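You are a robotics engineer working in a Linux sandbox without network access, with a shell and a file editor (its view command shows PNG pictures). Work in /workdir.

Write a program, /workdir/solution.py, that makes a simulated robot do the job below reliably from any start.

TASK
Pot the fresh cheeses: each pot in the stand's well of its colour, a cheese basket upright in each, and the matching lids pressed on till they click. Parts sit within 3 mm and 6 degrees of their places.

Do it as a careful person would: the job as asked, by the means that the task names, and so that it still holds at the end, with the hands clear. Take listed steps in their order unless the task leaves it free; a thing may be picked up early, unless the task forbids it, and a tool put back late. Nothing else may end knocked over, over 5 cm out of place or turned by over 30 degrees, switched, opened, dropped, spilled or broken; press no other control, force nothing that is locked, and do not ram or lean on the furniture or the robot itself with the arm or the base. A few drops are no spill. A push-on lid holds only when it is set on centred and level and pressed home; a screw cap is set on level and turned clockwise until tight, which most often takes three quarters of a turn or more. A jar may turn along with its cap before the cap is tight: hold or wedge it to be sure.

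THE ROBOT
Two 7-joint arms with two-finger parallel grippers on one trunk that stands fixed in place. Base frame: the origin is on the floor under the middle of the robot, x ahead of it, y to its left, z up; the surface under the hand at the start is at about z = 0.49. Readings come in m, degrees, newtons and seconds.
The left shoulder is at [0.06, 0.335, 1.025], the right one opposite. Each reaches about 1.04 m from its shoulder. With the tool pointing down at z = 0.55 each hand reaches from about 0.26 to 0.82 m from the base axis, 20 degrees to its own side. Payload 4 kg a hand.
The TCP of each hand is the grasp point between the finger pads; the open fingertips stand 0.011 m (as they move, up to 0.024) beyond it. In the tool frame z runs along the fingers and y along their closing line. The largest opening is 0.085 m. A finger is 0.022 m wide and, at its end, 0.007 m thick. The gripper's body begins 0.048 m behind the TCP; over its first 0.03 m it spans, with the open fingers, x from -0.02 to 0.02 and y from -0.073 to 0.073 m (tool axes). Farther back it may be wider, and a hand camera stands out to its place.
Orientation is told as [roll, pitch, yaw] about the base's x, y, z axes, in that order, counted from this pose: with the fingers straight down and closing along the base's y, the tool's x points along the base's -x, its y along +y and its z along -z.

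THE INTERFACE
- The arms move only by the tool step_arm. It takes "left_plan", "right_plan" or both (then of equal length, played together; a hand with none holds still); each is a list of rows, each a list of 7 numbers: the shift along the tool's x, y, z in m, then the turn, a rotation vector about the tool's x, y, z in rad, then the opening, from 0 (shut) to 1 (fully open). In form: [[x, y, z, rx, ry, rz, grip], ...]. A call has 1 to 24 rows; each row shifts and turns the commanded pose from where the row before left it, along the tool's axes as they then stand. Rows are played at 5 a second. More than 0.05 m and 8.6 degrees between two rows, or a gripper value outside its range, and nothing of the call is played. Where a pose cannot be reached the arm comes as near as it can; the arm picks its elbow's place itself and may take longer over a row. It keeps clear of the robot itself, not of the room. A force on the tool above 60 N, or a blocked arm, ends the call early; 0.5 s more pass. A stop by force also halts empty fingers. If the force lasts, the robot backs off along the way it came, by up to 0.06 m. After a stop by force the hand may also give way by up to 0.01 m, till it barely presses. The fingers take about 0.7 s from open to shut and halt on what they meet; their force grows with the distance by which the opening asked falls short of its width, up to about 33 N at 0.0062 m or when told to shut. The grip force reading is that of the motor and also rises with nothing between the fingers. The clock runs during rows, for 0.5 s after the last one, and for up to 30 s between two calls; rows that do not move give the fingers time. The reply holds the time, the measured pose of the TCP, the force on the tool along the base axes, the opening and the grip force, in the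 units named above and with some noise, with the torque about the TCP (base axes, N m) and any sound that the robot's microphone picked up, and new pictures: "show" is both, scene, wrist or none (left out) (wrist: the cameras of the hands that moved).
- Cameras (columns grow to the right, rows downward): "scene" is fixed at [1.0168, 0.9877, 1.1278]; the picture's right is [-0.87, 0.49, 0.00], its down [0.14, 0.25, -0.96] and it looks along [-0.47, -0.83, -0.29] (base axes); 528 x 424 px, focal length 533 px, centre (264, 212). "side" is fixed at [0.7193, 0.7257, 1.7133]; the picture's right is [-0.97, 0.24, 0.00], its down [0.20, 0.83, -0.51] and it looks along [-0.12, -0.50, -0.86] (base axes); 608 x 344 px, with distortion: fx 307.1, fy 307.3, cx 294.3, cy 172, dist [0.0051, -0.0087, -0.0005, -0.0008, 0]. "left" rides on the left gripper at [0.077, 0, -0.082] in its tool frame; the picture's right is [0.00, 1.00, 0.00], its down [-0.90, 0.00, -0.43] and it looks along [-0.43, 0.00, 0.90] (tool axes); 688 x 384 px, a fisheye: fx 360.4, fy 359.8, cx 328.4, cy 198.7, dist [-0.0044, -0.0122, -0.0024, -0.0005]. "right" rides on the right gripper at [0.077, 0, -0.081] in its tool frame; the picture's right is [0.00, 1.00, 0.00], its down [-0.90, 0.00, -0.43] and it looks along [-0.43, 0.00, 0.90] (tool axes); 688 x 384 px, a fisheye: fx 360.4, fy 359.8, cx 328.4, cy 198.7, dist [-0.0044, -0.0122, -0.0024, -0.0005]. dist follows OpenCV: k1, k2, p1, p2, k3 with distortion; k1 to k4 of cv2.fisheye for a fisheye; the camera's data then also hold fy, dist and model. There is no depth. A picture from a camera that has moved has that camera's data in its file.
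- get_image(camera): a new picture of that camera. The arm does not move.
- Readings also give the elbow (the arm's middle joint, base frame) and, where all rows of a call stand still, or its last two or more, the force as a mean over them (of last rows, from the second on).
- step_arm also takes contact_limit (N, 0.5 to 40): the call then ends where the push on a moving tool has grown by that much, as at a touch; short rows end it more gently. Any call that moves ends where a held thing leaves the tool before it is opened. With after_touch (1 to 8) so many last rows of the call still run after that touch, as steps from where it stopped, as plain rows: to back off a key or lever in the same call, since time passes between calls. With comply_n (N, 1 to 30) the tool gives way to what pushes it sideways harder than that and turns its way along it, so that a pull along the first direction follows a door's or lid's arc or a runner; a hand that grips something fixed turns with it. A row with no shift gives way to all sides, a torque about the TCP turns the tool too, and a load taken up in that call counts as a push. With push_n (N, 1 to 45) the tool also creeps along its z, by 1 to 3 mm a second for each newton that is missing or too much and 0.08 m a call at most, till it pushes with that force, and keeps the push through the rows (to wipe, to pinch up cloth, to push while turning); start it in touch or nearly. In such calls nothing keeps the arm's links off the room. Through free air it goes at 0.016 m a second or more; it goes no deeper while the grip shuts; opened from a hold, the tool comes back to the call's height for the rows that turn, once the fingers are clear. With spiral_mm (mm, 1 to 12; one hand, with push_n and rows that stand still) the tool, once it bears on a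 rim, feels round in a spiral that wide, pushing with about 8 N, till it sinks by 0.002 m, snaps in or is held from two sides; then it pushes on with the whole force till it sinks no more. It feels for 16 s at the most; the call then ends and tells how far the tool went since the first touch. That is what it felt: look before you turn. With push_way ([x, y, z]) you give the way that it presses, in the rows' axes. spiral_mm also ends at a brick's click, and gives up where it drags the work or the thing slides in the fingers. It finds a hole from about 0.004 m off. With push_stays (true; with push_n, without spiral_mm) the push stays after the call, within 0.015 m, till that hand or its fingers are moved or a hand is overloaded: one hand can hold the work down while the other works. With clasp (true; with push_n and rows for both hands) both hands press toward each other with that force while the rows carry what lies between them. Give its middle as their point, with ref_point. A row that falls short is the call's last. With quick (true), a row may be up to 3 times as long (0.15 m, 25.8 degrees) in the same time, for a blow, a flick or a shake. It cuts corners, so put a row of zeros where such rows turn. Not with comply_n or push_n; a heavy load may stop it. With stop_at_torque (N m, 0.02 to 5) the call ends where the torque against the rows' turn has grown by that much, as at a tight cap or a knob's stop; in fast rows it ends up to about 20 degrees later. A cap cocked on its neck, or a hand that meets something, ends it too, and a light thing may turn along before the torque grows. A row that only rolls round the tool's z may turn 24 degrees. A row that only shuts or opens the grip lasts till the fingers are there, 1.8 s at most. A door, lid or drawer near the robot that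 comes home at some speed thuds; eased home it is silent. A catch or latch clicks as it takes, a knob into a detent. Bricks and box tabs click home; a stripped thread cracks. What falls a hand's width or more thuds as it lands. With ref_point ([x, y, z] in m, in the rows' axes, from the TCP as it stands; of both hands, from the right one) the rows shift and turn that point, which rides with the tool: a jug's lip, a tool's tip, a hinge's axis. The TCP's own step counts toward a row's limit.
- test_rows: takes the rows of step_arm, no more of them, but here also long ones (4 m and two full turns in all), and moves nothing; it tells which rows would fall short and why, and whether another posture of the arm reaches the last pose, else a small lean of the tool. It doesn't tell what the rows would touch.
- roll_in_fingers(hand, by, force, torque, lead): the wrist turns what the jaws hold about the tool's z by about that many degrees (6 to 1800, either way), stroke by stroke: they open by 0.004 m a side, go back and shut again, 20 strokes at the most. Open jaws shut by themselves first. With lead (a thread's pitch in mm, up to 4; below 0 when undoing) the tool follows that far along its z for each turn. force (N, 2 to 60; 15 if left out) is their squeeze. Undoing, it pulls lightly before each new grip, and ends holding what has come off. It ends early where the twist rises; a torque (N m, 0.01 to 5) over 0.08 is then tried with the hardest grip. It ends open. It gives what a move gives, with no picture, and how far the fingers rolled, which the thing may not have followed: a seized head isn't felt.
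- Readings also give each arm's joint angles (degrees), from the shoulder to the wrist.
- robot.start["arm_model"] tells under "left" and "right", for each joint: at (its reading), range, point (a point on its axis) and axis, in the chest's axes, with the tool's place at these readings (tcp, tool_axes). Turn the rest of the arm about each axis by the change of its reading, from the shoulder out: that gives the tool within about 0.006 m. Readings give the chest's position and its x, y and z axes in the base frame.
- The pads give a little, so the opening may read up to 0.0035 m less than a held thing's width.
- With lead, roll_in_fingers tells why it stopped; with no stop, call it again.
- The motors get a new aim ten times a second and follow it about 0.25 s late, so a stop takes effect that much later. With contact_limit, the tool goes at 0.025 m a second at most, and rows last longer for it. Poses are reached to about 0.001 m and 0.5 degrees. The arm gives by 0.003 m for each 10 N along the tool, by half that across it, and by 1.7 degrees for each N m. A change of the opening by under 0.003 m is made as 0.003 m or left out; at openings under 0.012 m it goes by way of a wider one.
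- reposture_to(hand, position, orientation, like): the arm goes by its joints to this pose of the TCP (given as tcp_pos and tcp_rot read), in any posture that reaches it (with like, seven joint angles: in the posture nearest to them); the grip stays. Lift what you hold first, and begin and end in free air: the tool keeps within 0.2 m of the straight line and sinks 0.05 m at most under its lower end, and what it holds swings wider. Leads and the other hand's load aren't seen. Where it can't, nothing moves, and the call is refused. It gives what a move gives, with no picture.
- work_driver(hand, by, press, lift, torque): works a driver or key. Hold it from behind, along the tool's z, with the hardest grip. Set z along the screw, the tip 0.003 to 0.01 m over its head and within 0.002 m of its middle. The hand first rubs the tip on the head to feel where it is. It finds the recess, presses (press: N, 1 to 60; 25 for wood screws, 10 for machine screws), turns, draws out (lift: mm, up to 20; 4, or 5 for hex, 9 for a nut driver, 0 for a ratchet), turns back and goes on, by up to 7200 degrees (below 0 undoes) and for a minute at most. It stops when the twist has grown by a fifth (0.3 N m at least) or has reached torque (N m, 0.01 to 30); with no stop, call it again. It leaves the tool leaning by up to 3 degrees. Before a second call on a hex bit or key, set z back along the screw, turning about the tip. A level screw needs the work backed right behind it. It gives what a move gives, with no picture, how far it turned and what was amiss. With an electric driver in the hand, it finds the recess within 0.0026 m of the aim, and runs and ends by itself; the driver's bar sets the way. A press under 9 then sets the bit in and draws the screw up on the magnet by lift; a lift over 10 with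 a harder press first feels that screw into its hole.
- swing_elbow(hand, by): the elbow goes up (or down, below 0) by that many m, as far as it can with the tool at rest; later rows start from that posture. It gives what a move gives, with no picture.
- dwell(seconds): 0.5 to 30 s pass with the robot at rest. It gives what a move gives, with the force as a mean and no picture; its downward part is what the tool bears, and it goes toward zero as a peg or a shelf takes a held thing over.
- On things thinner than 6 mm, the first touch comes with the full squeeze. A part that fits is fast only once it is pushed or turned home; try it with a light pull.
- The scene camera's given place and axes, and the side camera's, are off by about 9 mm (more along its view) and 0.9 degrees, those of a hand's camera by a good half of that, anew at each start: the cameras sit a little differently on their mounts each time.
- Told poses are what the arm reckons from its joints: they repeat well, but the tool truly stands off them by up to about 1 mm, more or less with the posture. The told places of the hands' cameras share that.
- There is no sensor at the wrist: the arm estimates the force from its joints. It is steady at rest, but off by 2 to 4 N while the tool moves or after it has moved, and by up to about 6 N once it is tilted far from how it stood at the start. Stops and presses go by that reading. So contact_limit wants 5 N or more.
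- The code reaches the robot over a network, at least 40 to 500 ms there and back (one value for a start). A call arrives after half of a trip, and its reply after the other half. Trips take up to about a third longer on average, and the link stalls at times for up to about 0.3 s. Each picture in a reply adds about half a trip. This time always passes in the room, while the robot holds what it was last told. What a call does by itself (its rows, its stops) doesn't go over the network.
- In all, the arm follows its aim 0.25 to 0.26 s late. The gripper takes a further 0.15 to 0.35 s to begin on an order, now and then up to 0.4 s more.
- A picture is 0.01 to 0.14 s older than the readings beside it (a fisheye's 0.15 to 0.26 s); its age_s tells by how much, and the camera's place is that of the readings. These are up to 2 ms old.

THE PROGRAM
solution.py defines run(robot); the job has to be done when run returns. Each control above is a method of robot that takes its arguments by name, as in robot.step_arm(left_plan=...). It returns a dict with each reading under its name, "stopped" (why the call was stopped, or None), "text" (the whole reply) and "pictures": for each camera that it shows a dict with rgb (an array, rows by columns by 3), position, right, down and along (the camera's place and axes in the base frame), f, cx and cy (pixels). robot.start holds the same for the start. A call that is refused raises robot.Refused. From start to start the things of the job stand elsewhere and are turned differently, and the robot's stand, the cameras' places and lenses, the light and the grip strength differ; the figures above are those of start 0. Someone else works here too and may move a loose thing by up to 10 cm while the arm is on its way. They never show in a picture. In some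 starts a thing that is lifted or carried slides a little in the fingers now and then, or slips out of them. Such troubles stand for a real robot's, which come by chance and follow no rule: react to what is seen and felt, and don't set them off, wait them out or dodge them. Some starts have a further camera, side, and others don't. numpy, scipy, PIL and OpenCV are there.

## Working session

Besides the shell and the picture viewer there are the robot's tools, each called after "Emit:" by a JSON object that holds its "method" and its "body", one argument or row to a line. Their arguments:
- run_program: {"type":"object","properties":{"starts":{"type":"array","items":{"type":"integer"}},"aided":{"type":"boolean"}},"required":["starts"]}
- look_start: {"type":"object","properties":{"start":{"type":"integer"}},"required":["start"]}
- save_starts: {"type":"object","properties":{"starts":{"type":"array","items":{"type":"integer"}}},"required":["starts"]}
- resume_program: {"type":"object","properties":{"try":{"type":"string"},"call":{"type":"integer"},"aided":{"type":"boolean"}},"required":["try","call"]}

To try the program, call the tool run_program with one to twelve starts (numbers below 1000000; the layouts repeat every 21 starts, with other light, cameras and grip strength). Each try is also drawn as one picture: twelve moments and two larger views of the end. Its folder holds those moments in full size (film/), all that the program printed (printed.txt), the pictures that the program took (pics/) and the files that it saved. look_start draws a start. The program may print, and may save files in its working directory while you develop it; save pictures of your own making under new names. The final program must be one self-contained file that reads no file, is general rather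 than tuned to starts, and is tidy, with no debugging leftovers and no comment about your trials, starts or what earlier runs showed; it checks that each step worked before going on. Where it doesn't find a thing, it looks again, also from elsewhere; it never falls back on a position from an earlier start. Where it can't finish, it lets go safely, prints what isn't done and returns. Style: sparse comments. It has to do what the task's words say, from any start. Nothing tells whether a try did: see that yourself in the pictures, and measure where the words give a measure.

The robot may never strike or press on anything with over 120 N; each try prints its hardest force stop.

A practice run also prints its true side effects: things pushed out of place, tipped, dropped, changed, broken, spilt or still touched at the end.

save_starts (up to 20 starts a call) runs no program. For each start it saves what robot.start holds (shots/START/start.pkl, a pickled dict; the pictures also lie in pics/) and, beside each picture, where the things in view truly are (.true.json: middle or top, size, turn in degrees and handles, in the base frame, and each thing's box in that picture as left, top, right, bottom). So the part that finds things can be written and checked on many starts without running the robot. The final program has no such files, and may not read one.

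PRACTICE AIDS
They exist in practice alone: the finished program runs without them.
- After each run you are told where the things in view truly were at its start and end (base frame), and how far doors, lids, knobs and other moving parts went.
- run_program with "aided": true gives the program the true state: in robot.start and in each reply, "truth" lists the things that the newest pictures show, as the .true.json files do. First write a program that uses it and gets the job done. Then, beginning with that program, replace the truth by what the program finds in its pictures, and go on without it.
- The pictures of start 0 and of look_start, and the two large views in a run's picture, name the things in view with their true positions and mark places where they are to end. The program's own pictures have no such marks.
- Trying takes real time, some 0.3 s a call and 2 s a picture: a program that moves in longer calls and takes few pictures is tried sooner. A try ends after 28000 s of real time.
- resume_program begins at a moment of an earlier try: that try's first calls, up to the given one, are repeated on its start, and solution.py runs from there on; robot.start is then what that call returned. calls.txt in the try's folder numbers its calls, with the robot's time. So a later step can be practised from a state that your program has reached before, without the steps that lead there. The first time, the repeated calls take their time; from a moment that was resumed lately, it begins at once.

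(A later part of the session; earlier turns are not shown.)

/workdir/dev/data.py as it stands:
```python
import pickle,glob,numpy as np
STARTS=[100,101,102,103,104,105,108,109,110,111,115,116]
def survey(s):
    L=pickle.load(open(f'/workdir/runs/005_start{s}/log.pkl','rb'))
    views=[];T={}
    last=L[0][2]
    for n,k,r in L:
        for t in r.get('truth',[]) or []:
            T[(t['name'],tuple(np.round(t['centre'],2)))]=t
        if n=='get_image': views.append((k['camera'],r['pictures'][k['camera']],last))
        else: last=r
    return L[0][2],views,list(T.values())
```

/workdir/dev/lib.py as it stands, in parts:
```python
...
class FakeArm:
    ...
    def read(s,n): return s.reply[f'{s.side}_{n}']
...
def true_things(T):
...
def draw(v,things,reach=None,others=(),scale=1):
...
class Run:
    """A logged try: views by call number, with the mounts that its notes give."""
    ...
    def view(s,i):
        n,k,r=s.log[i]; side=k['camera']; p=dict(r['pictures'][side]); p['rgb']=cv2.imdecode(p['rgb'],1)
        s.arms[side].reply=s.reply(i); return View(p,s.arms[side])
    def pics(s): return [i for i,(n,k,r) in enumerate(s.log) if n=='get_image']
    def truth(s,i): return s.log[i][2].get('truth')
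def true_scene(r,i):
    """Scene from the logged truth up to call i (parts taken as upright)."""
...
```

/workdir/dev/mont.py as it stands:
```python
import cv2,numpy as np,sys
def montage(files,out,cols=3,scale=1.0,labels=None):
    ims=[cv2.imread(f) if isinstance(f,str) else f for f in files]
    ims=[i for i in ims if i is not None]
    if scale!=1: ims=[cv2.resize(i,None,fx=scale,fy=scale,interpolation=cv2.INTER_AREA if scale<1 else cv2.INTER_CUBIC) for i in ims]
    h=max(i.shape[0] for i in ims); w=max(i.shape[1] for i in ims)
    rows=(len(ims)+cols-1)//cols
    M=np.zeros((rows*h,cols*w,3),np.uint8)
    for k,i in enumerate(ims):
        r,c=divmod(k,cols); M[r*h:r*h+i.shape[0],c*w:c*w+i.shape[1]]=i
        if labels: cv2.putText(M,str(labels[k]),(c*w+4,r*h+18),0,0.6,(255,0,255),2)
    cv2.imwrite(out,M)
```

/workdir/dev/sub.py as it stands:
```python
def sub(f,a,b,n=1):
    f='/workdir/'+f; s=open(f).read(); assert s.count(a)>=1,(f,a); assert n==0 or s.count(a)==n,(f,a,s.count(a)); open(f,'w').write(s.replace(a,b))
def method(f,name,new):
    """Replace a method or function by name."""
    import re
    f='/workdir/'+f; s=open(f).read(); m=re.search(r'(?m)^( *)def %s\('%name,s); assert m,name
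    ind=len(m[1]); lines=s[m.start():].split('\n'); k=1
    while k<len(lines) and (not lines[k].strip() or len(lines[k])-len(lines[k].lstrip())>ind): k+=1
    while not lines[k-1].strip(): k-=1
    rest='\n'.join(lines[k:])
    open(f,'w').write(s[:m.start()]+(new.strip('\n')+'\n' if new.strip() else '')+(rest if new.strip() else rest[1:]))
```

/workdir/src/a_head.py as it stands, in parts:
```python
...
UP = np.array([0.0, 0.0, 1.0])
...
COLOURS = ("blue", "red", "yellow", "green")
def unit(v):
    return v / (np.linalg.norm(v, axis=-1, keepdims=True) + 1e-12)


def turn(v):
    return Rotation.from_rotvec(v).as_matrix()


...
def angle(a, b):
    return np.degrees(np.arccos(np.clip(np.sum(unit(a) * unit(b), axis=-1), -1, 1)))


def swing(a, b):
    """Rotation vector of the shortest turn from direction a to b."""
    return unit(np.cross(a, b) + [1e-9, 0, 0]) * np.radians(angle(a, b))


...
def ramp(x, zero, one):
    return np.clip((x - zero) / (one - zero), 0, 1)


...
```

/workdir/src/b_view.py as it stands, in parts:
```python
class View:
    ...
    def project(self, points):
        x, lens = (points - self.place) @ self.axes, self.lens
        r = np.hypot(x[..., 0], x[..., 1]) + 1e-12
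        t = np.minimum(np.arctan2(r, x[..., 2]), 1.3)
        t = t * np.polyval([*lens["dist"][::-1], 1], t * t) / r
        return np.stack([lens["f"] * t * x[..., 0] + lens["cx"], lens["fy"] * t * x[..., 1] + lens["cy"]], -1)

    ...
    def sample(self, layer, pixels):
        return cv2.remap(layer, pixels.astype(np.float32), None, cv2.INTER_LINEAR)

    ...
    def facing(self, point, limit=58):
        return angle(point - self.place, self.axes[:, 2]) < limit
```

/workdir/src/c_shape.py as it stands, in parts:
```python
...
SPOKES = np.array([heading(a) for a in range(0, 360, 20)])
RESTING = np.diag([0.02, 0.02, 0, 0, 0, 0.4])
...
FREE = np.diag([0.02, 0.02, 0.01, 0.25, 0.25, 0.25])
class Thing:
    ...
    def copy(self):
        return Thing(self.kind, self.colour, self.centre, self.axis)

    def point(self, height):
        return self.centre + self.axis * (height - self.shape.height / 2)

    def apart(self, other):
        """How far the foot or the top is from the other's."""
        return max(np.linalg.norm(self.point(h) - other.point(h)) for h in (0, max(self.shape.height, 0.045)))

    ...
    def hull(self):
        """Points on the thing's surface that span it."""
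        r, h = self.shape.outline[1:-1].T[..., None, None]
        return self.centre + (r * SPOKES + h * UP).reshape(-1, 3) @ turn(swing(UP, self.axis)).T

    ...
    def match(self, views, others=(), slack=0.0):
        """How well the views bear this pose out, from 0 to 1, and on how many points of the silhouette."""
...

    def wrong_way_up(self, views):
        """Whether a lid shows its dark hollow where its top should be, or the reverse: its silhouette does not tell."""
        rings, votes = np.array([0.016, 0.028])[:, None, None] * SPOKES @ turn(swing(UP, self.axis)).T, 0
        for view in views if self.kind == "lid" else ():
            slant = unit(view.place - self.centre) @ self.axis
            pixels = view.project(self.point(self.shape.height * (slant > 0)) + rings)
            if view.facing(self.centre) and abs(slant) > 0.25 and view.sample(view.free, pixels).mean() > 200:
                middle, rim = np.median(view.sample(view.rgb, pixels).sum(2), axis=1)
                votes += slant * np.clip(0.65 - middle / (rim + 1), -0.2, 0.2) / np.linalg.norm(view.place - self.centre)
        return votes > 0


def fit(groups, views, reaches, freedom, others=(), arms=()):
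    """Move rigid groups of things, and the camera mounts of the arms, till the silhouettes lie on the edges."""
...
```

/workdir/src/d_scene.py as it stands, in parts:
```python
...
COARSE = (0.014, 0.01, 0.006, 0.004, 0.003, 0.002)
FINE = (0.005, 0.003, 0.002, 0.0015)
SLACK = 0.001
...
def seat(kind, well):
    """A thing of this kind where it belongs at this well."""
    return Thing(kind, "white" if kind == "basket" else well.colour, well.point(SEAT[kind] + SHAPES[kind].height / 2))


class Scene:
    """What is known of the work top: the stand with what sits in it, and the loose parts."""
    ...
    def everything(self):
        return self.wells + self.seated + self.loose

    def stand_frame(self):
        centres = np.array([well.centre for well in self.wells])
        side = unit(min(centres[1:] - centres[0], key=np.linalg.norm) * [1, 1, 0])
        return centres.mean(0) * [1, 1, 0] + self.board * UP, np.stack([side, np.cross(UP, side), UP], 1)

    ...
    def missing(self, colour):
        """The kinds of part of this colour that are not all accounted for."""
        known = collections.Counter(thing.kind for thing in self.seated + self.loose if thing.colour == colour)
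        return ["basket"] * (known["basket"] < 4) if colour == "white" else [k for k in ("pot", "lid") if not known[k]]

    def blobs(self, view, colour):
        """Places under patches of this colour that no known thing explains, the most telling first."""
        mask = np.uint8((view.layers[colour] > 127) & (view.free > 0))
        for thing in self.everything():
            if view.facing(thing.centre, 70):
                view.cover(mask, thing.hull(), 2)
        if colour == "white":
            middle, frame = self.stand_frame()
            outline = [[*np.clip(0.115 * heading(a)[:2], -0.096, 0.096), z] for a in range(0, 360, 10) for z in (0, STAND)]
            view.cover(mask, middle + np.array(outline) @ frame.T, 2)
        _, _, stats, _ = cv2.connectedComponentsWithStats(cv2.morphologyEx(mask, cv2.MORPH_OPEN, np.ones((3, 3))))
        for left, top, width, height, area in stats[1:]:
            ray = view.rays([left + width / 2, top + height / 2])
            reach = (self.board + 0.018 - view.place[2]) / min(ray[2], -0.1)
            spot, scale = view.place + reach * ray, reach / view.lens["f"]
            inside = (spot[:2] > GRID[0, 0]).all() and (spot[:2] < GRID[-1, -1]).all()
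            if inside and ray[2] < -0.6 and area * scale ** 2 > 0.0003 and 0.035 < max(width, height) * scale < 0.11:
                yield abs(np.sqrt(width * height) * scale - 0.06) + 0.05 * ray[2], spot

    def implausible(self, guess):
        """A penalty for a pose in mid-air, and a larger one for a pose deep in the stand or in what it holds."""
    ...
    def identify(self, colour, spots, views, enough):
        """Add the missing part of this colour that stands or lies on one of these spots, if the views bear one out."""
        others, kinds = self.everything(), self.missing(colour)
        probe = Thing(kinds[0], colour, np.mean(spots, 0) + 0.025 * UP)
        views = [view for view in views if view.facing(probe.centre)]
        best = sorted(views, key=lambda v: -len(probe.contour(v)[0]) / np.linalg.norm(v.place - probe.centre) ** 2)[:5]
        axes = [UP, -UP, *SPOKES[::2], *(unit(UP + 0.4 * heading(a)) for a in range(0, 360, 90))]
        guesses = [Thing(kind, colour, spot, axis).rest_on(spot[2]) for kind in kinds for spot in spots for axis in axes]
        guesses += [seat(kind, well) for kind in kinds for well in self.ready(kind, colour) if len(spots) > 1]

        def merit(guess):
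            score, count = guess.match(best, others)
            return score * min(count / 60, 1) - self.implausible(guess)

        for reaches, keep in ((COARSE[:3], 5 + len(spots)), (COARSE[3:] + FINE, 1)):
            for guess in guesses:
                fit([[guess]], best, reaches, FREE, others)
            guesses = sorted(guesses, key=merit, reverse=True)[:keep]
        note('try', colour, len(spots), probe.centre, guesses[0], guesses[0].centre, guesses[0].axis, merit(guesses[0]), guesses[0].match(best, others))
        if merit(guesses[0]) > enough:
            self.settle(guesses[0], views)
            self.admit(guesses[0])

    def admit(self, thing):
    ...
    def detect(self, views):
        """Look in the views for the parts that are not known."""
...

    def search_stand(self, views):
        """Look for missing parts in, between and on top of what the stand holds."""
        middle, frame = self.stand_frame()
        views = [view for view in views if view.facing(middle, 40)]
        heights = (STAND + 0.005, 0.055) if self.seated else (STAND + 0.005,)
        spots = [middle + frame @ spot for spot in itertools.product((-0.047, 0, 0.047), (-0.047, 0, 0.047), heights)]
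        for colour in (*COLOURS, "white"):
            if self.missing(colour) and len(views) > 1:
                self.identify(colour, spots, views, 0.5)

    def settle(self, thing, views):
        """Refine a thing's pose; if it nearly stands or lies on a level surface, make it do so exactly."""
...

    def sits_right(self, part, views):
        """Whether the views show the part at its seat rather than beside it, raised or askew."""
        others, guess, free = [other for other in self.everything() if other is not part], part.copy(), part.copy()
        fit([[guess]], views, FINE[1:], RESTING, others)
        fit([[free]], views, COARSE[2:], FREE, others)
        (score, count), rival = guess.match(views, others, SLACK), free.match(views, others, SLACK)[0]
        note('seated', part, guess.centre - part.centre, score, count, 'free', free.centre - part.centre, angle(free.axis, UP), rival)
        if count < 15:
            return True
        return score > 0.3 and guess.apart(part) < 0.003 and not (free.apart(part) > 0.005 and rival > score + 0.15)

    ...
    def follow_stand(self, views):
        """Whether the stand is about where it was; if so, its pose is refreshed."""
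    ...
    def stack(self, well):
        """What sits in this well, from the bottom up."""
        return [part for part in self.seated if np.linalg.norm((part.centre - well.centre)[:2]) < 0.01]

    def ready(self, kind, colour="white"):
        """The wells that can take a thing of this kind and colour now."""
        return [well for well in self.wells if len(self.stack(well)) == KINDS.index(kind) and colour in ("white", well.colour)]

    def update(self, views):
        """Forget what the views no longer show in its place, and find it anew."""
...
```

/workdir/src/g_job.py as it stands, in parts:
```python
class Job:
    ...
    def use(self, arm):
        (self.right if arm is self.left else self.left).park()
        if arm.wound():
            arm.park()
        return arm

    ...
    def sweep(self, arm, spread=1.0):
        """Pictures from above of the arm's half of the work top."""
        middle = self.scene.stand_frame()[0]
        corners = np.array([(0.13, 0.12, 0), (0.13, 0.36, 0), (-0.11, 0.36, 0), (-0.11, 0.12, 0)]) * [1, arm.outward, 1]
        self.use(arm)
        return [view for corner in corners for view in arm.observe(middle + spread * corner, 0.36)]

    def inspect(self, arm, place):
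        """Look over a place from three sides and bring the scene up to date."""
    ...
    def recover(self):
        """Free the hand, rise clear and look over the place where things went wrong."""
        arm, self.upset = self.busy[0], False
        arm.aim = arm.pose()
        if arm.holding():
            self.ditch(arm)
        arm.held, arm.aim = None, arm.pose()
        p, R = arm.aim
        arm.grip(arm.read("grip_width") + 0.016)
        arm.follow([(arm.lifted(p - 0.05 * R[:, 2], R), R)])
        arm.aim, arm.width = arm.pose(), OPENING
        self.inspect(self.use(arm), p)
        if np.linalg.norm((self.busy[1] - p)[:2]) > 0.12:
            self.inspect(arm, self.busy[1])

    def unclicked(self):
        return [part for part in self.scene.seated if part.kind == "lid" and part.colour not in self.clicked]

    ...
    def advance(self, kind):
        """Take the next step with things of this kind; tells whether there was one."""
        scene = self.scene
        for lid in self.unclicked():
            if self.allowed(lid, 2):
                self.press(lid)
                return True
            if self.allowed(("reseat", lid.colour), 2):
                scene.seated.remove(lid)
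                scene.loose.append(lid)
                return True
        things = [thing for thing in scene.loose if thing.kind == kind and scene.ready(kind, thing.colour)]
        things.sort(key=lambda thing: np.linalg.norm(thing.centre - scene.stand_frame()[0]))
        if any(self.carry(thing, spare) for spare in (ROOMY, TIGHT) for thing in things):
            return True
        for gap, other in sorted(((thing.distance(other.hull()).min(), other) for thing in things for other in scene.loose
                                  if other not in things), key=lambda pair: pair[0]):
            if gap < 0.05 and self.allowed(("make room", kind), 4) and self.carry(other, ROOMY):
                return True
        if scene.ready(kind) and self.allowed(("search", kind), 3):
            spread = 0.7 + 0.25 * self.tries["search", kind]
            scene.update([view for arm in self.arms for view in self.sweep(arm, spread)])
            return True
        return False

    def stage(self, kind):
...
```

View /workdir/v/a.png

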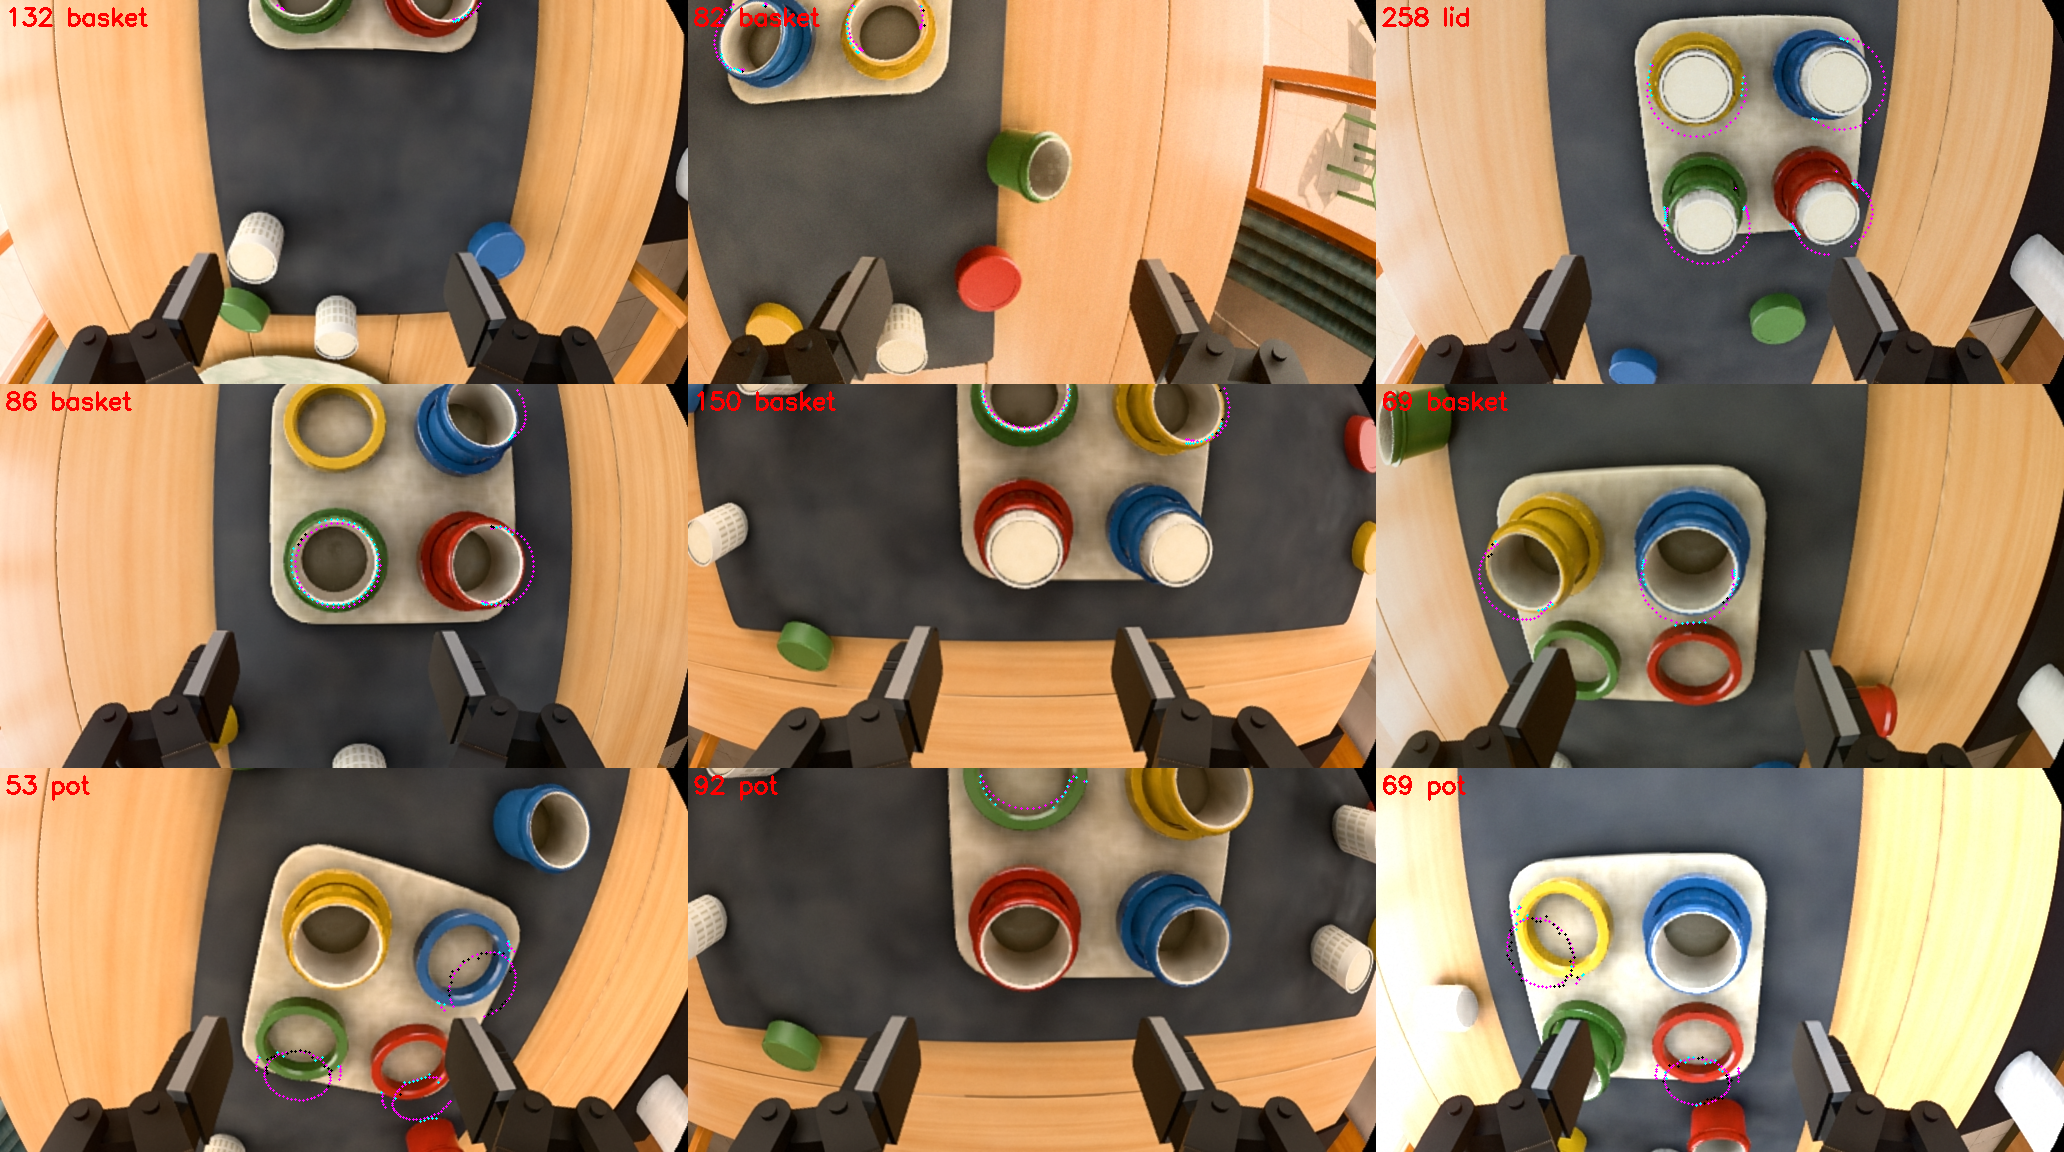

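```bash
cd /workdir && cat > dev/q3.py <<'EOF'
exec(open('/workdir/dev/lib.py').read())
out={0:[],1:[],2:[]}
for name in sys.argv[1:]:
    r=Run(name); P=r.pics()
    for i in P[14::3]:
        sc=true_scene(r,i); v=None
        cand=[]
        for w in sc.wells:
            st=sc.stack(w)
            if len(st) in (1,2): cand.append((len(st)-1,seat('basket',w)))
        cand+=[(2,t) for t in sc.loose if t.kind=='basket' and abs(t.centre[2]-0.813)<0.002]
        if sc.inhand is not None or not cand: continue
        v=r.view(i)
        for k,t in cand:
            rings=np.array([0.54,0.945])[:,None,None]*t.shape.radius*SPOKES; px=v.project(t.point(t.shape.height)+rings)
            sl=unit(v.place-t.centre)@t.axis
            if v.facing(t.centre) and sl>.25 and v.sample(v.free,px).mean()>200:
                m,rim=np.median(v.sample(v.rgb,px).sum(2),axis=1); wh=v.sample(v.layers['white'],px)[0].mean()/255
                out[k].append((sl,m/(rim+1),wh,t.match([v],sc.everything()+[t],SLACK)[0]))
for k,n in enumerate(('empty','filled','loose')):
    a=np.array(out[k]); print(n,len(a))
    for lo,hi in((0,.8),(.8,.95),(.95,1)):
        b=a[(a[:,0]>lo)&(a[:,0]<=hi)]
        if len(b): print('  slant',lo,hi,len(b),*[np.percentile(b[:,j],[0,5,50,95,100]).round(2) for j in(1,2,3)])
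EOF
time python3 dev/q3.py 009_start257 009_start265 009_start270 009_start252 009_start259 009_start260 009_start263 009_start266 009_start267 009_start269
```

```text
empty 77
  slant 0 0.8 42 [0.58 0.7  1.18 1.8  2.11] [0.   0.   0.44 0.71 0.77] [0.05 0.08 0.15 0.25 0.32]
  slant 0.8 0.95 29 [0.74 0.83 1.41 2.12 2.34] [0.11 0.35 0.5  0.65 0.67] [0.18 0.19 0.27 0.37 0.4 ]
  slant 0.95 1 6 [0.33 0.34 0.4  0.65 0.69] [0.   0.   0.   0.24 0.29] [0.38 0.38 0.62 0.82 0.83]
filled 71
  slant 0 0.8 13 [1.04 1.06 1.16 1.25 1.26] [0.5  0.55 1.   1.   1.  ] [0.43 0.53 0.71 0.83 0.9 ]
  slant 0.8 0.95 47 [1.   1.02 1.15 1.41 1.49] [0.53 0.7  1.   1.   1.  ] [0.44 0.5  0.67 0.86 0.91]
  slant 0.95 1 11 [1.02 1.03 1.17 1.41 1.56] [0.85 0.9  1.   1.   1.  ] [0.51 0.52 0.67 0.86 0.87]
loose 103
  slant 0 0.8 26 [0.9  0.99 1.1  1.2  1.3 ] [0.17 0.77 1.   1.   1.  ] [0.03 0.53 0.88 0.93 0.95]
  slant 0.8 0.95 58 [0.99 1.   1.06 1.29 1.84] [0.19 0.34 1.   1.   1.  ] [0.58 0.68 0.84 0.95 0.96]
  slant 0.95 1 19 [0.98 1.   1.08 1.39 1.66] [0.18 0.27 1.   1.   1.  ] [0.64 0.77 0.86 0.94 0.94]
real	0m10.446s
user	0m10.466s
sys	0m0.410s
```

```bash
cd /workdir && python3 - <<'EOF'
exec(open('dev/sub.py').read())
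method('src/c_shape.py','wrong_way_up','''
    def shading(self, views):
        """For each view of an end: its slant (above zero for the top), its middle's brightness against its rim's, its distance."""
        rings = np.array([0.54, 0.945])[:, None, None] * self.shape.radius * SPOKES @ turn(swing(UP, self.axis)).T
        for view in views:
            slant = unit(view.place - self.centre) @ self.axis
            pixels = view.project(self.point(self.shape.height * (slant > 0)) + rings)
            if view.facing(self.centre) and abs(slant) > 0.25 and view.sample(view.free, pixels).mean() > 200:
                middle, rim = np.median(view.sample(view.rgb, pixels).sum(2), axis=1)
                yield slant, middle / (rim + 1), np.linalg.norm(view.place - self.centre)

    def wrong_way_up(self, views):
        """Whether a lid shows its dark hollow where its top should be, or the reverse: its silhouette does not tell."""
        return self.kind == "lid" and sum(slant * np.clip(0.65 - shade, -0.2, 0.2) / distance
                                          for slant, shade, distance in self.shading(views)) > 0

    def hollow(self, views):
        """Whether a supposed basket is only the white rim of an empty pot."""
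        return self.kind == "basket" and any(abs(slant) > 0.85 and shade < 0.75 for slant, shade, _ in self.shading(views))
''')
sub('src/d_scene.py',"return score * min(count / 60, 1) - self.implausible(guess)","return score * min(count / 60, 1) - self.implausible(guess) - guess.hollow(best)")
sub('src/d_scene.py',"""            self.settle(guesses[0], views)
            self.admit(guesses[0])
""","""            self.admit(guesses[0], views)
""")
method('src/d_scene.py','admit','''
    def admit(self, thing, views):
        for well in self.ready(thing.kind, thing.colour):
            part = seat(thing.kind, well)
            if np.linalg.norm(part.centre - thing.centre) < 0.008 and self.sits_right(part, views, 0.55):
                return self.seated.append(part)
        self.settle(thing, views)
        self.loose.append(thing)
''')
method('src/d_scene.py','sits_right','''
    def sits_right(self, part, views, enough=0.35):
        """Whether the views show the part at its seat rather than beside it, raised or askew."""
        others, guess, free = [other for other in self.everything() if other is not part], part.copy(), part.copy()
        fit([[guess]], views, FINE[1:], RESTING, others)
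        fit([[free]], views, COARSE[2:], FREE, others)
        (score, count), rival = guess.match(views, others, SLACK), free.match(views, others, SLACK)[0]
        note('seated', part, guess.centre - part.centre, score, count, 'free', free.centre - part.centre, angle(free.axis, UP), rival)
        if count < 15:
            return True
        askew = free.apart(part) > 0.005 and rival > score + 0.15
        return score > enough and guess.apart(part) < 0.003 and not (askew or part.hollow(views) or part.wrong_way_up(views))
''')
EOF
cat > dev/t12.py <<'EOF'
"""Offline: stand search on logged inspect views, with a seated part forgotten (should find) or a phantom missing (should not)."""
exec(open('/workdir/dev/lib.py').read())
import time
last=[]
def note(*a):
    if a[0]=='try': last[:]=a
for name in sys.argv[1:]:
    r=Run(name); P=r.pics()
    for i in sorted({int(m) for m in re.findall(r'\[(\d+) \d+\] update',r.notes)}):
        V=[r.view(j) for j in P if i-5<=j<=i]; sc=true_scene(r,i); mid=sc.stand_frame()[0]
        if sum(v.facing(mid,40) for v in V)<2: continue
        sc.follow_stand(V); full=list(sc.seated); tops=[s[-1] for s in map(sc.stack,sc.wells) if s]
        for what in tops[:1]+['white','red','blue']:
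            sc.seated=[p for p in full if p is not what]; col=what if isinstance(what,str) else what.colour; sc.loose=[]
            if not sc.missing(col): continue
            real=sc.missing; sc.missing=lambda c:real(c) if c==col else []
            t0=time.time(); n=len(sc.seated); sc.search_stand(V); del sc.missing
            res='SEATED' if len(sc.seated)>n else 'LOOSE' if sc.loose else 'none'
            near=min((np.linalg.norm(np.array(t['centre'])-last[5]),t['name']) for t in r.truth(i))
            if (res=='none')!=isinstance(what,str) or res=='LOOSE' or (res=='none' and last[7]>.4):
              print(name[-3:],i,len(full),'phantom '+what if isinstance(what,str) else 'forgot '+str(what),'->',res,last[4],np.round(last[5]-mid,3),'tilt %.0f merit %.2f n %d  %.0fs'%(angle(last[6],UP),last[7],last[8][1],time.time()-t0),'%.3f %s'%near,flush=True)
            else: print('.',end='',flush=True)
EOF
(timeout 550 python3 dev/t12.py 009_start270 009_start265 009_start252 009_start260 > v/o1.txt &  timeout 550 python3 dev/t12.py 009_start257 009_start263 009_start259 009_start269 > v/o2.txt; wait); cat v/o1.txt v/o2.txt
```

```text
..270 82 2 phantom red -> LOOSE red lid [-0.022  0.019  0.058] tilt 11 merit 0.82 n 59  8s 0.053 pot stand
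..270 192 5 phantom white -> LOOSE basket [-0.045 -0.048  0.047] tilt 2 merit 0.72 n 47  5s 0.000 cheese basket
..265 162 6 forgot basket -> LOOSE basket [ 0.048 -0.041  0.045] tilt 9 merit 0.75 n 63  5s 0.010 yellow cheese pot
265 162 6 phantom white -> LOOSE basket [ 0.048 -0.041  0.045] tilt 9 merit 0.75 n 63  6s 0.010 yellow cheese pot
...260 116 4 phantom white -> none basket [ 0.061 -0.039  0.043] tilt 95 merit 0.47 n 45  5s 0.018 yellow cheese pot
...257 132 4 phantom white -> LOOSE basket [-0.041 -0.039  0.044] tilt 14 merit 0.64 n 58  5s 0.011 blue cheese pot
257 132 4 phantom red -> none red lid [-0.022  0.053  0.05 ] tilt 82 merit 0.41 n 52  4s 0.026 red cheese pot
257 132 4 phantom blue -> none blue lid [-0.016 -0.011  0.065] tilt 1 merit 0.43 n 81  4s 0.054 blue cheese pot
263 252 8 forgot basket -> LOOSE basket [-0.048  0.044  0.046] tilt 2 merit 0.82 n 93  8s 0.002 cheese basket
..263 258 8 forgot basket -> LOOSE basket [0.043 0.052 0.047] tilt 2 merit 0.90 n 114  8s 0.002 cheese basket
...259 139 4 phantom white -> LOOSE basket [-0.06   0.048  0.052] tilt 3 merit 0.53 n 58  5s 0.019 red cheese pot
..
```

```bash
cd /workdir && cat > dev/q4.py <<'EOF'
exec(open('/workdir/dev/lib.py').read())
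last=[]
def note(*a):
    if a[0]=='try': last[:]=a
    if a[0]=='seated': print('   ',*a)
ims=[]
for name,i,col,forget in [('009_start270',82,'red',0),('009_start265',162,'white',1),('009_start257',132,'white',0),('009_start263',252,'white',1),('009_start259',139,'white',0)]:
    r=Run(name); P=r.pics(); V=[r.view(j) for j in P if i-5<=j<=i]; sc=true_scene(r,i); mid=sc.stand_frame()[0]
    sc.follow_stand(V); tops=[s[-1] for s in map(sc.stack,sc.wells) if s]
    if forget: sc.seated.remove(tops[0])
    sc.loose=[]; real=sc.missing; sc.missing=lambda c:real(c) if c==col else []
    print(name,i,[str(t) for t in sc.seated]); sc.search_stand(V)
    for v in V:
        im=draw(v,[last[4]],0.002,sc.everything(),2); u=np.int32(v.project(last[4].centre)*2); u=np.clip(u,200,[1376-200,768-200]); ims.append(im[u[1]-200:u[1]+200,u[0]-200:u[0]+200].copy())
        print('   ',last[4].match([v],sc.everything()),np.round(list(last[4].shading([v])),2))
montage(ims,'v/a.png',6)
EOF
python3 dev/q4.py
```

```text
009_start270 82 ['blue pot', 'yellow pot']
    (np.float64(0.0), 0) []
    (np.float64(0.8440301280762741), 55) [[0.56 0.99 0.38]]
    (np.float64(0.0), 0) []
009_start265 162 ['red pot', 'blue pot', 'green pot', 'yellow pot', 'basket']
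    (np.float64(0.7567872121576791), 31) [[0.59 0.53 0.38]]
    (np.float64(0.674598357223674), 33) [[0.58 0.76 0.39]]
    (np.float64(0.0), 0) []
009_start257 132 ['red pot', 'blue pot', 'green pot', 'yellow pot']
    (np.float64(0.5425169120760968), 25) [[0.46 0.98 0.42]]
    (np.float64(0.7418498670233272), 32) [[0.56 0.6  0.39]]
    (np.float64(0.0), 0) []
009_start263 252 ['red pot', 'blue pot', 'green pot', 'yellow pot', 'basket', 'basket', 'basket']
    (np.float64(0.6274129863440499), 10) [[0.79 1.12 0.32]]
    (np.float64(0.6393872680267498), 15) [[0.89 1.19 0.31]]
    (np.float64(0.8262255922266889), 29) []
009_start259 139 ['red pot', 'blue pot', 'green pot', 'yellow pot']
    (np.float64(0.06568773293956334), 30) []
    (np.float64(0.0), 0) []
    (np.float64(0.520094984092468), 61) [[0.85 0.49 0.29]]
```

View /workdir/v/a.png

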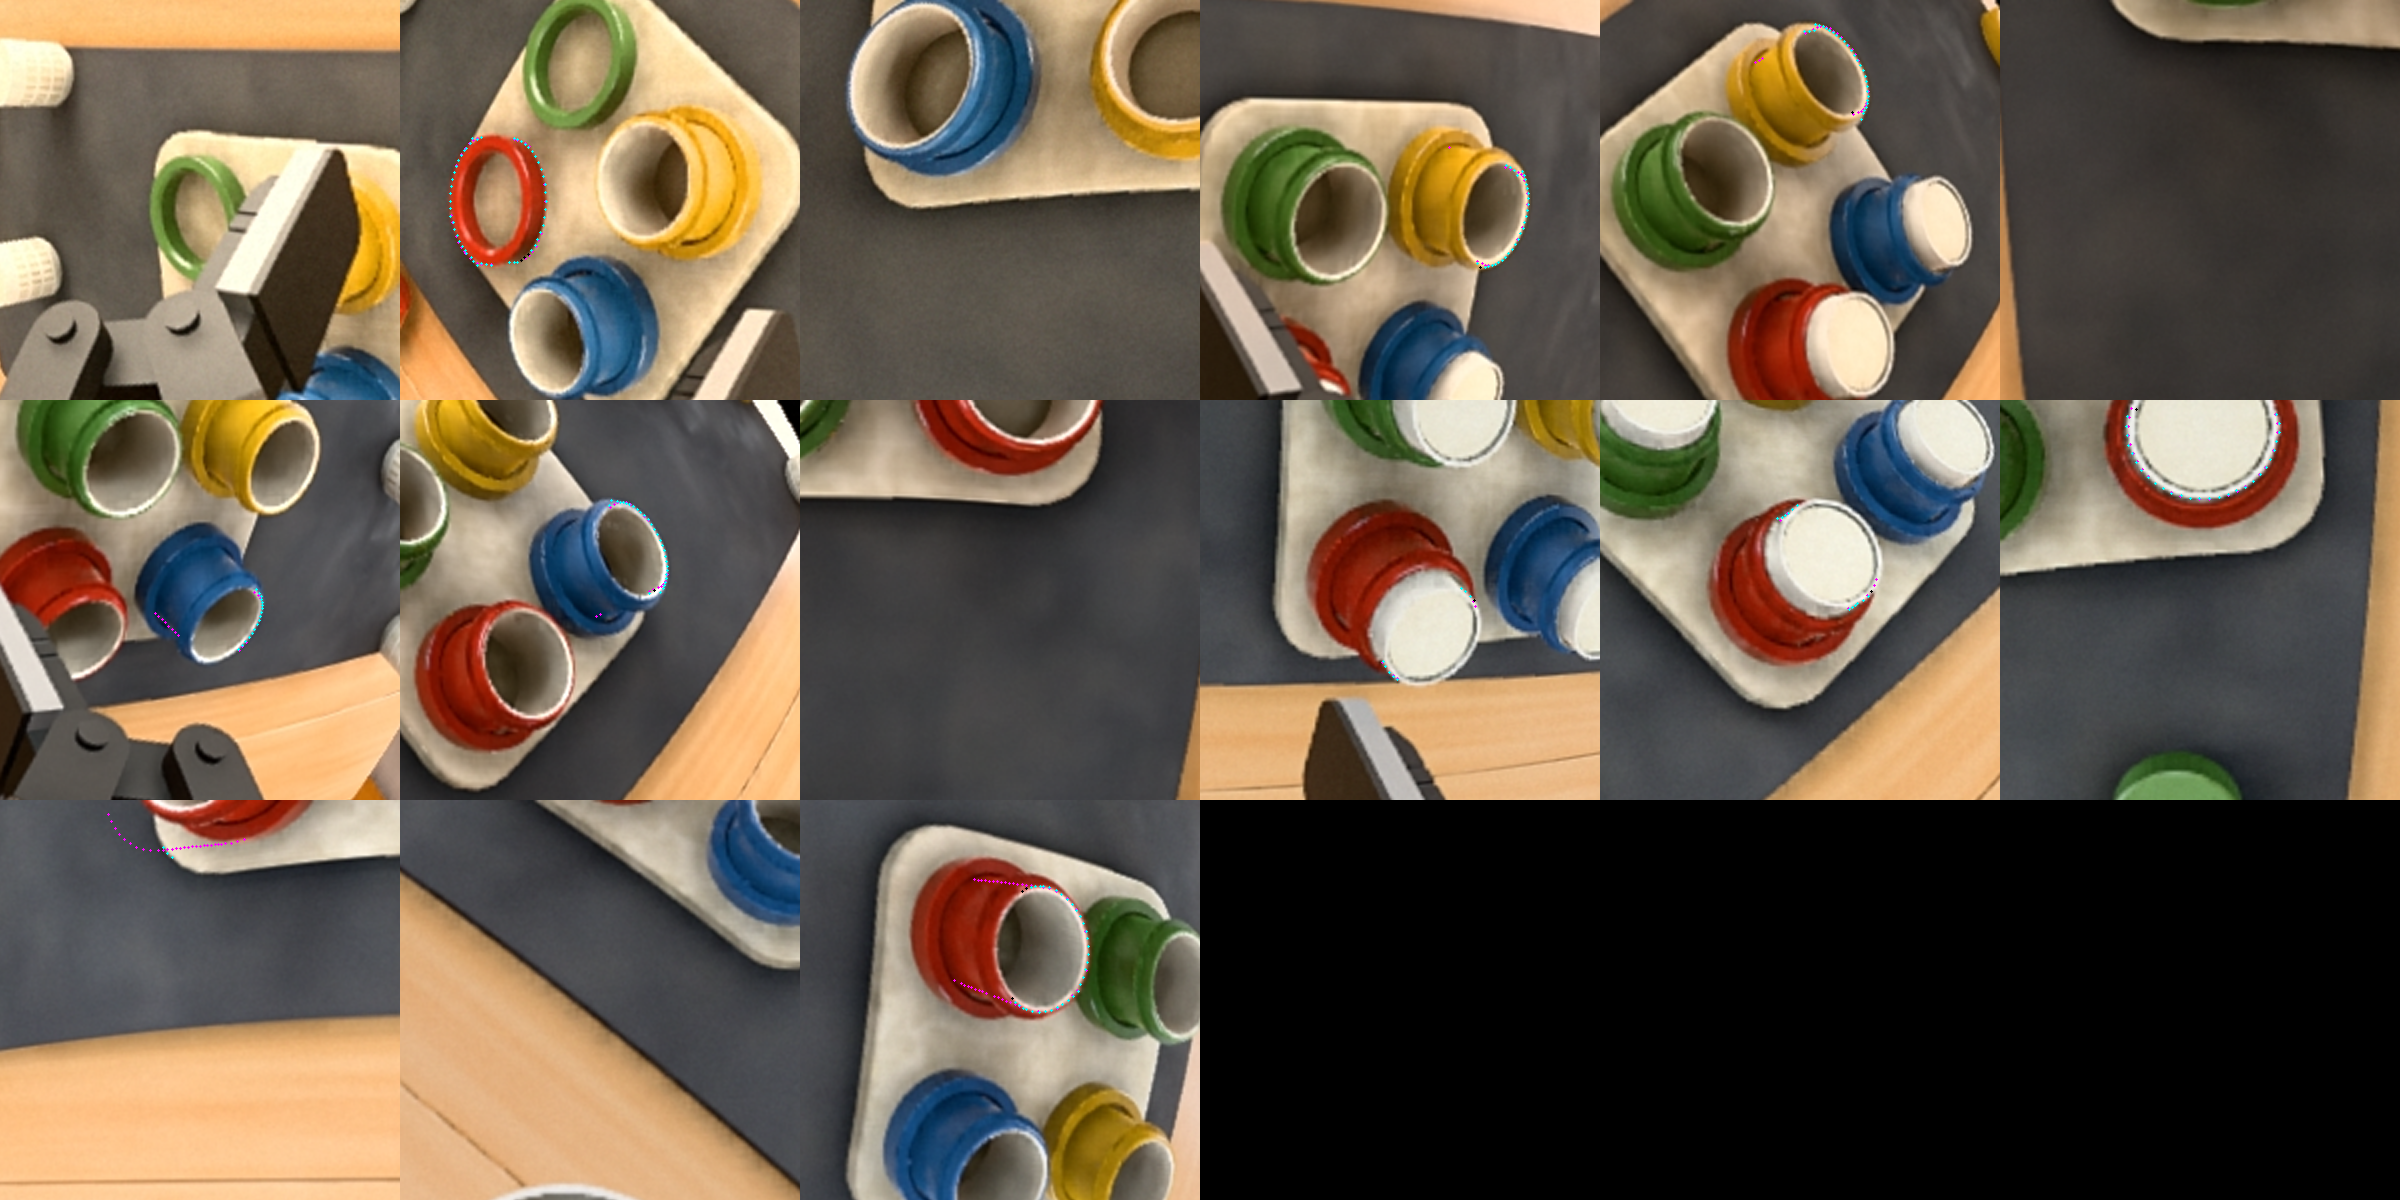

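```bash
cd /workdir && python3 - <<'EOF'
exec(open('dev/sub.py').read())
method('src/c_shape.py','shading','''
    def ends(self, views):
        """Per view of an end: its slant (above zero for the top), its middle's shade and colouring, and its nearness."""
        rings = np.array([0.3, 0.54, 0.945])[:, None, None] * self.shape.radius * SPOKES @ turn(swing(UP, self.axis)).T
        rows = []
        for view in views:
            slant = unit(view.place - self.centre) @ self.axis
            pixels = view.project(self.point(self.shape.height * (slant > 0)) + rings)
            if view.facing(self.centre) and abs(slant) > 0.25 and view.sample(view.free, pixels).mean() > 200:
                _, middle, rim = np.median(view.sample(view.rgb, pixels).sum(2), axis=1)
                colouring = view.sample(view.layers[self.colour], pixels)[0].mean() / 255
                rows.append((slant, middle / (rim + 1), colouring, 1 / np.linalg.norm(view.place - self.centre)))
        return np.reshape(rows, (-1, 4)).T
''')
method('src/c_shape.py','wrong_way_up','''
    def wrong_way_up(self, views):
        """Whether a lid shows its dark hollow where its top should be, or the reverse: its silhouette does not tell."""
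        slant, shade, _, nearness = self.ends(views)
        return self.kind == "lid" and slant * nearness @ np.clip(0.65 - shade, -0.2, 0.2) > 0
''')
method('src/c_shape.py','hollow','''
    def hollow(self, views):
        """Whether a supposed basket or lid is only the rim of an empty pot or well."""
        slant, shade, colouring, _ = self.ends(views)
        if self.kind == "basket":
            return np.abs(slant) @ (np.minimum(shade, 1) - 0.85) < 0
        return self.kind == "lid" and (np.maximum(slant, 0) @ (colouring - 0.5) < 0 or self.wrong_way_up(views))
''')
sub('src/d_scene.py',"not (askew or part.hollow(views) or part.wrong_way_up(views))","not askew and not part.hollow(views)")
sub('src/d_scene.py',"return score * min(count / 60, 1) - self.implausible(guess) - guess.hollow(best)","return score * min(count / 60, 1) - self.implausible(guess, best)")
method('src/d_scene.py','implausible','''
    def implausible(self, guess, views):
        """A penalty for a pose in mid-air, and a larger one for a pose inside the stand or another thing."""
        lowest, (middle, _) = guess.hull()[:, 2].min(), self.stand_frame()
        seats = [seat(guess.kind, well).centre - guess.centre for well in self.wells if self.stack(well) or guess.kind == "pot"]
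        sunk = any(np.hypot(x, y) < 0.025 and z > 0.004 for x, y, z in seats)
        twin = any(other.kind == guess.kind and np.linalg.norm(other.centre - guess.centre) < 0.02 for other in self.everything())
        if sunk or twin or not -0.02 < lowest - self.board < 0.09:
            return 1.0
        if np.linalg.norm((guess.centre - middle)[:2]) < 0.09:
            return 0.1 * (guess.axis[2] < -0.5) + (lowest < self.board + STAND - 0.004 or guess.hollow(views))
        return 0.05 * (guess.axis[2] < -0.5) + 0.15 * ramp(np.abs(lowest - self.levels).min(), 0.002, 0.005)
''')
EOF
(timeout 550 python3 dev/t12.py 009_start270 009_start265 009_start252 009_start260 009_start266 > v/o1.txt &  timeout 550 python3 dev/t12.py 009_start257 009_start263 009_start259 009_start269 009_start267 > v/o2.txt; wait); cat v/o1.txt v/o2.txt
```

```text
..270 82 2 phantom red -> LOOSE red lid [-0.022  0.019  0.058] tilt 11 merit 0.82 n 59  9s 0.053 pot stand
......265 162 6 phantom white -> none basket [ 0.055 -0.051  0.043] tilt 98 merit 0.41 n 75  6s 0.009 yellow cheese pot
...260 116 4 phantom white -> none basket [ 0.061 -0.039  0.043] tilt 95 merit 0.47 n 45  6s 0.018 yellow cheese pot
...257 132 4 phantom white -> none basket [0.048 0.048 0.044] tilt 172 merit 0.41 n 64  5s 0.005 green cheese pot
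.257 132 4 phantom blue -> none blue lid [-0.016 -0.011  0.065] tilt 1 merit 0.43 n 81  4s 0.054 blue cheese pot
.......259 139 4 phantom white -> none basket [-0.059  0.049  0.056] tilt 176 merit 0.45 n 57  6s 0.022 red cheese pot
..
```

```bash
cd /workdir && python3 - <<'EOF'
exec(open('dev/sub.py').read())
sub('src/c_shape.py',"colouring = view.sample(view.layers[self.colour], pixels)[0].mean() / 255","colouring = view.sample(view.layers[self.colour], view.project(self.centre + rings[:1])).mean() / 255")
sub('src/c_shape.py',"(colouring - 0.5) < 0","(colouring - 0.6) < 0")
method('src/d_scene.py','search_stand','''
    def search_stand(self, views):
        """Look for missing parts in, between and on top of what the stand holds."""
        middle, frame = self.stand_frame()
        views = [view for view in views if view.facing(middle, 20)]
        heights = (STAND + 0.005, 0.055) if self.seated else (STAND + 0.005,)
        spots = [middle + frame @ spot for spot in itertools.product((-0.047, 0, 0.047), (-0.047, 0, 0.047), heights)]
        for colour in (*COLOURS, "white"):
            if self.missing(colour) and len(views) > 1:
                self.identify(colour, spots, views, 0.52)
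''')
sub('src/d_scene.py','''    def blobs(self''','''    def complete(self):
        return not any(map(self.missing, (*COLOURS, "white")))

    def blobs(self''')
sub('src/g_job.py','''        if np.linalg.norm((self.busy[1] - p)[:2]) > 0.12:
            self.inspect(arm, self.busy[1])
''','''        if np.linalg.norm((self.busy[1] - p)[:2]) > 0.12:
            self.inspect(arm, self.busy[1])
        if not self.scene.complete():
            self.inspect(arm, self.scene.stand_frame()[0])
''')
sub('src/g_job.py','''            scene.update([view for arm in self.arms for view in self.sweep(arm, spread)])
''','''            scene.update([view for arm in self.arms for view in self.sweep(arm, spread)])
            if not scene.complete():
                self.inspect(self.use(self.arms[self.tries["search", kind] % 2]), scene.stand_frame()[0])
''')
EOF
sed -i 's/facing(mid,40) for v in V)<2/facing(mid,20) for v in V)<2/' dev/t12.py
cat > dev/t14.py <<'EOF'
"""Offline: redo the detection of the survey from logged views and compare with the truth."""
exec(open('/workdir/dev/lib.py').read())
import time
tries=[]
def note(*a):
    if a[0]=='try': tries.append(a)
for name in sys.argv[1:]:
    r=Run(name); end=int(re.search(r'\[(\d+) \d+\] calibrated',r.notes)[1]); P=[i for i in r.pics() if i<=end][1:]
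    V=[r.view(j) for j in P]; T={}
    for j in P:
        for t in r.truth(j) or []: T[t['name'],tuple(np.round(t['centre'],2))]=t
    things=true_things(list(T.values())); sc=Scene(things[:4]); sc.follow_stand(V); tries.clear(); t0=time.time(); sc.detect(V)
    err=[min(np.linalg.norm(t.centre-u.centre)+(t.kind!=u.kind)+(u.axis[2]<.9) for u in sc.loose) for t in things[4:]]
    m=sorted(round(a[7],2) for a in tries)
    print(name[-3:],len(sc.loose),len(things)-4,'err %.4f'%max(err),'merits',m[:6],'%.0fs'%(time.time()-t0),flush=True)
EOF
(timeout 570 python3 dev/t14.py 009_start270 009_start265 009_start252 009_start260 009_start266 009_start261 008_start211 008_start216 008_start229 > v/o1.txt &  timeout 570 python3 dev/t14.py 009_start257 009_start263 009_start259 009_start269 009_start267 009_start264 008_start232 008_start233 008_start238 > v/o2.txt; wait); cat v/o1.txt v/o2.txt
```

```text
270 12 12 err 0.2540 merits [np.float64(0.0), np.float64(0.58), np.float64(0.65), np.float64(0.76), np.float64(0.79), np.float64(0.8)] 16s
265 12 12 err 0.0011 merits [np.float64(0.15), np.float64(0.75), np.float64(0.8), np.float64(0.81), np.float64(0.83), np.float64(0.84)] 17s
252 12 12 err 0.3257 merits [np.float64(0.68), np.float64(0.69), np.float64(0.78), np.float64(0.78), np.float64(0.8), np.float64(0.8)] 17s
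260 12 12 err 0.0015 merits [np.float64(0.06), np.float64(0.49), np.float64(0.73), np.float64(0.82), np.float64(0.86), np.float64(0.86)] 16s
266 12 12 err 0.2662 merits [np.float64(0.76), np.float64(0.77), np.float64(0.78), np.float64(0.81), np.float64(0.82), np.float64(0.83)] 13s
261 12 12 err 0.0011 merits [np.float64(0.6), np.float64(0.8), np.float64(0.82), np.float64(0.82), np.float64(0.82), np.float64(0.82)] 14s
211 12 12 err 0.0006 merits [np.float64(0.75), np.float64(0.8), np.float64(0.81), np.float64(0.81), np.float64(0.83), np.float64(0.85)] 16s
216 12 12 err 0.1335 merits [np.float64(0.46), np.float64(0.64), np.float64(0.66), np.float64(0.72), np.float64(0.78), np.float64(0.82)] 16s
229 12 12 err 0.2323 merits [np.float64(0.61), np.float64(0.62), np.float64(0.78), np.float64(0.82), np.float64(0.83), np.float64(0.83)] 16s
257 12 12 err 0.0022 merits [np.float64(0.69), np.float64(0.75), np.float64(0.77), np.float64(0.84), np.float64(0.84), np.float64(0.84)] 15s
263 12 12 err 0.1510 merits [np.float64(0.44), np.float64(0.54), np.float64(0.73), np.float64(0.77), np.float64(0.77), np.float64(0.81)] 16s
259 12 12 err 0.2799 merits [np.float64(0.72), np.float64(0.73), np.float64(0.73), np.float64(0.75), np.float64(0.79), np.float64(0.82)] 16s
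269 12 12 err 0.2591 merits [np.float64(0.67), np.float64(0.76), np.float64(0.8), np.float64(0.85), np.float64(0.86), np.float64(0.87)] 15s
267 12 12 err 0.0017 merits [np.float64(0.68), np.float64(0.69), np.float64(0.74), np.float64(0.74), np.float64(0.76), np.float64(0.76)] 14s
264 12 12 err 0.2653 merits [np.float64(0.5), np.float64(0.75), np.float64(0.77), np.float64(0.85), np.float64(0.85), np.float64(0.86)] 14s
232 12 12 err 0.0013 merits [np.float64(0.7), np.float64(0.77), np.float64(0.81), np.float64(0.81), np.float64(0.85), np.float64(0.85)] 16s
233 12 12 err 0.0012 merits [np.float64(0.1), np.float64(0.69), np.float64(0.76), np.float64(0.76), np.float64(0.77), np.float64(0.79)] 18s
238 12 12 err 0.2779 merits [np.float64(0.65), np.float64(0.67), np.float64(0.76), np.float64(0.79), np.float64(0.82), np.float64(0.83)] 17s
```

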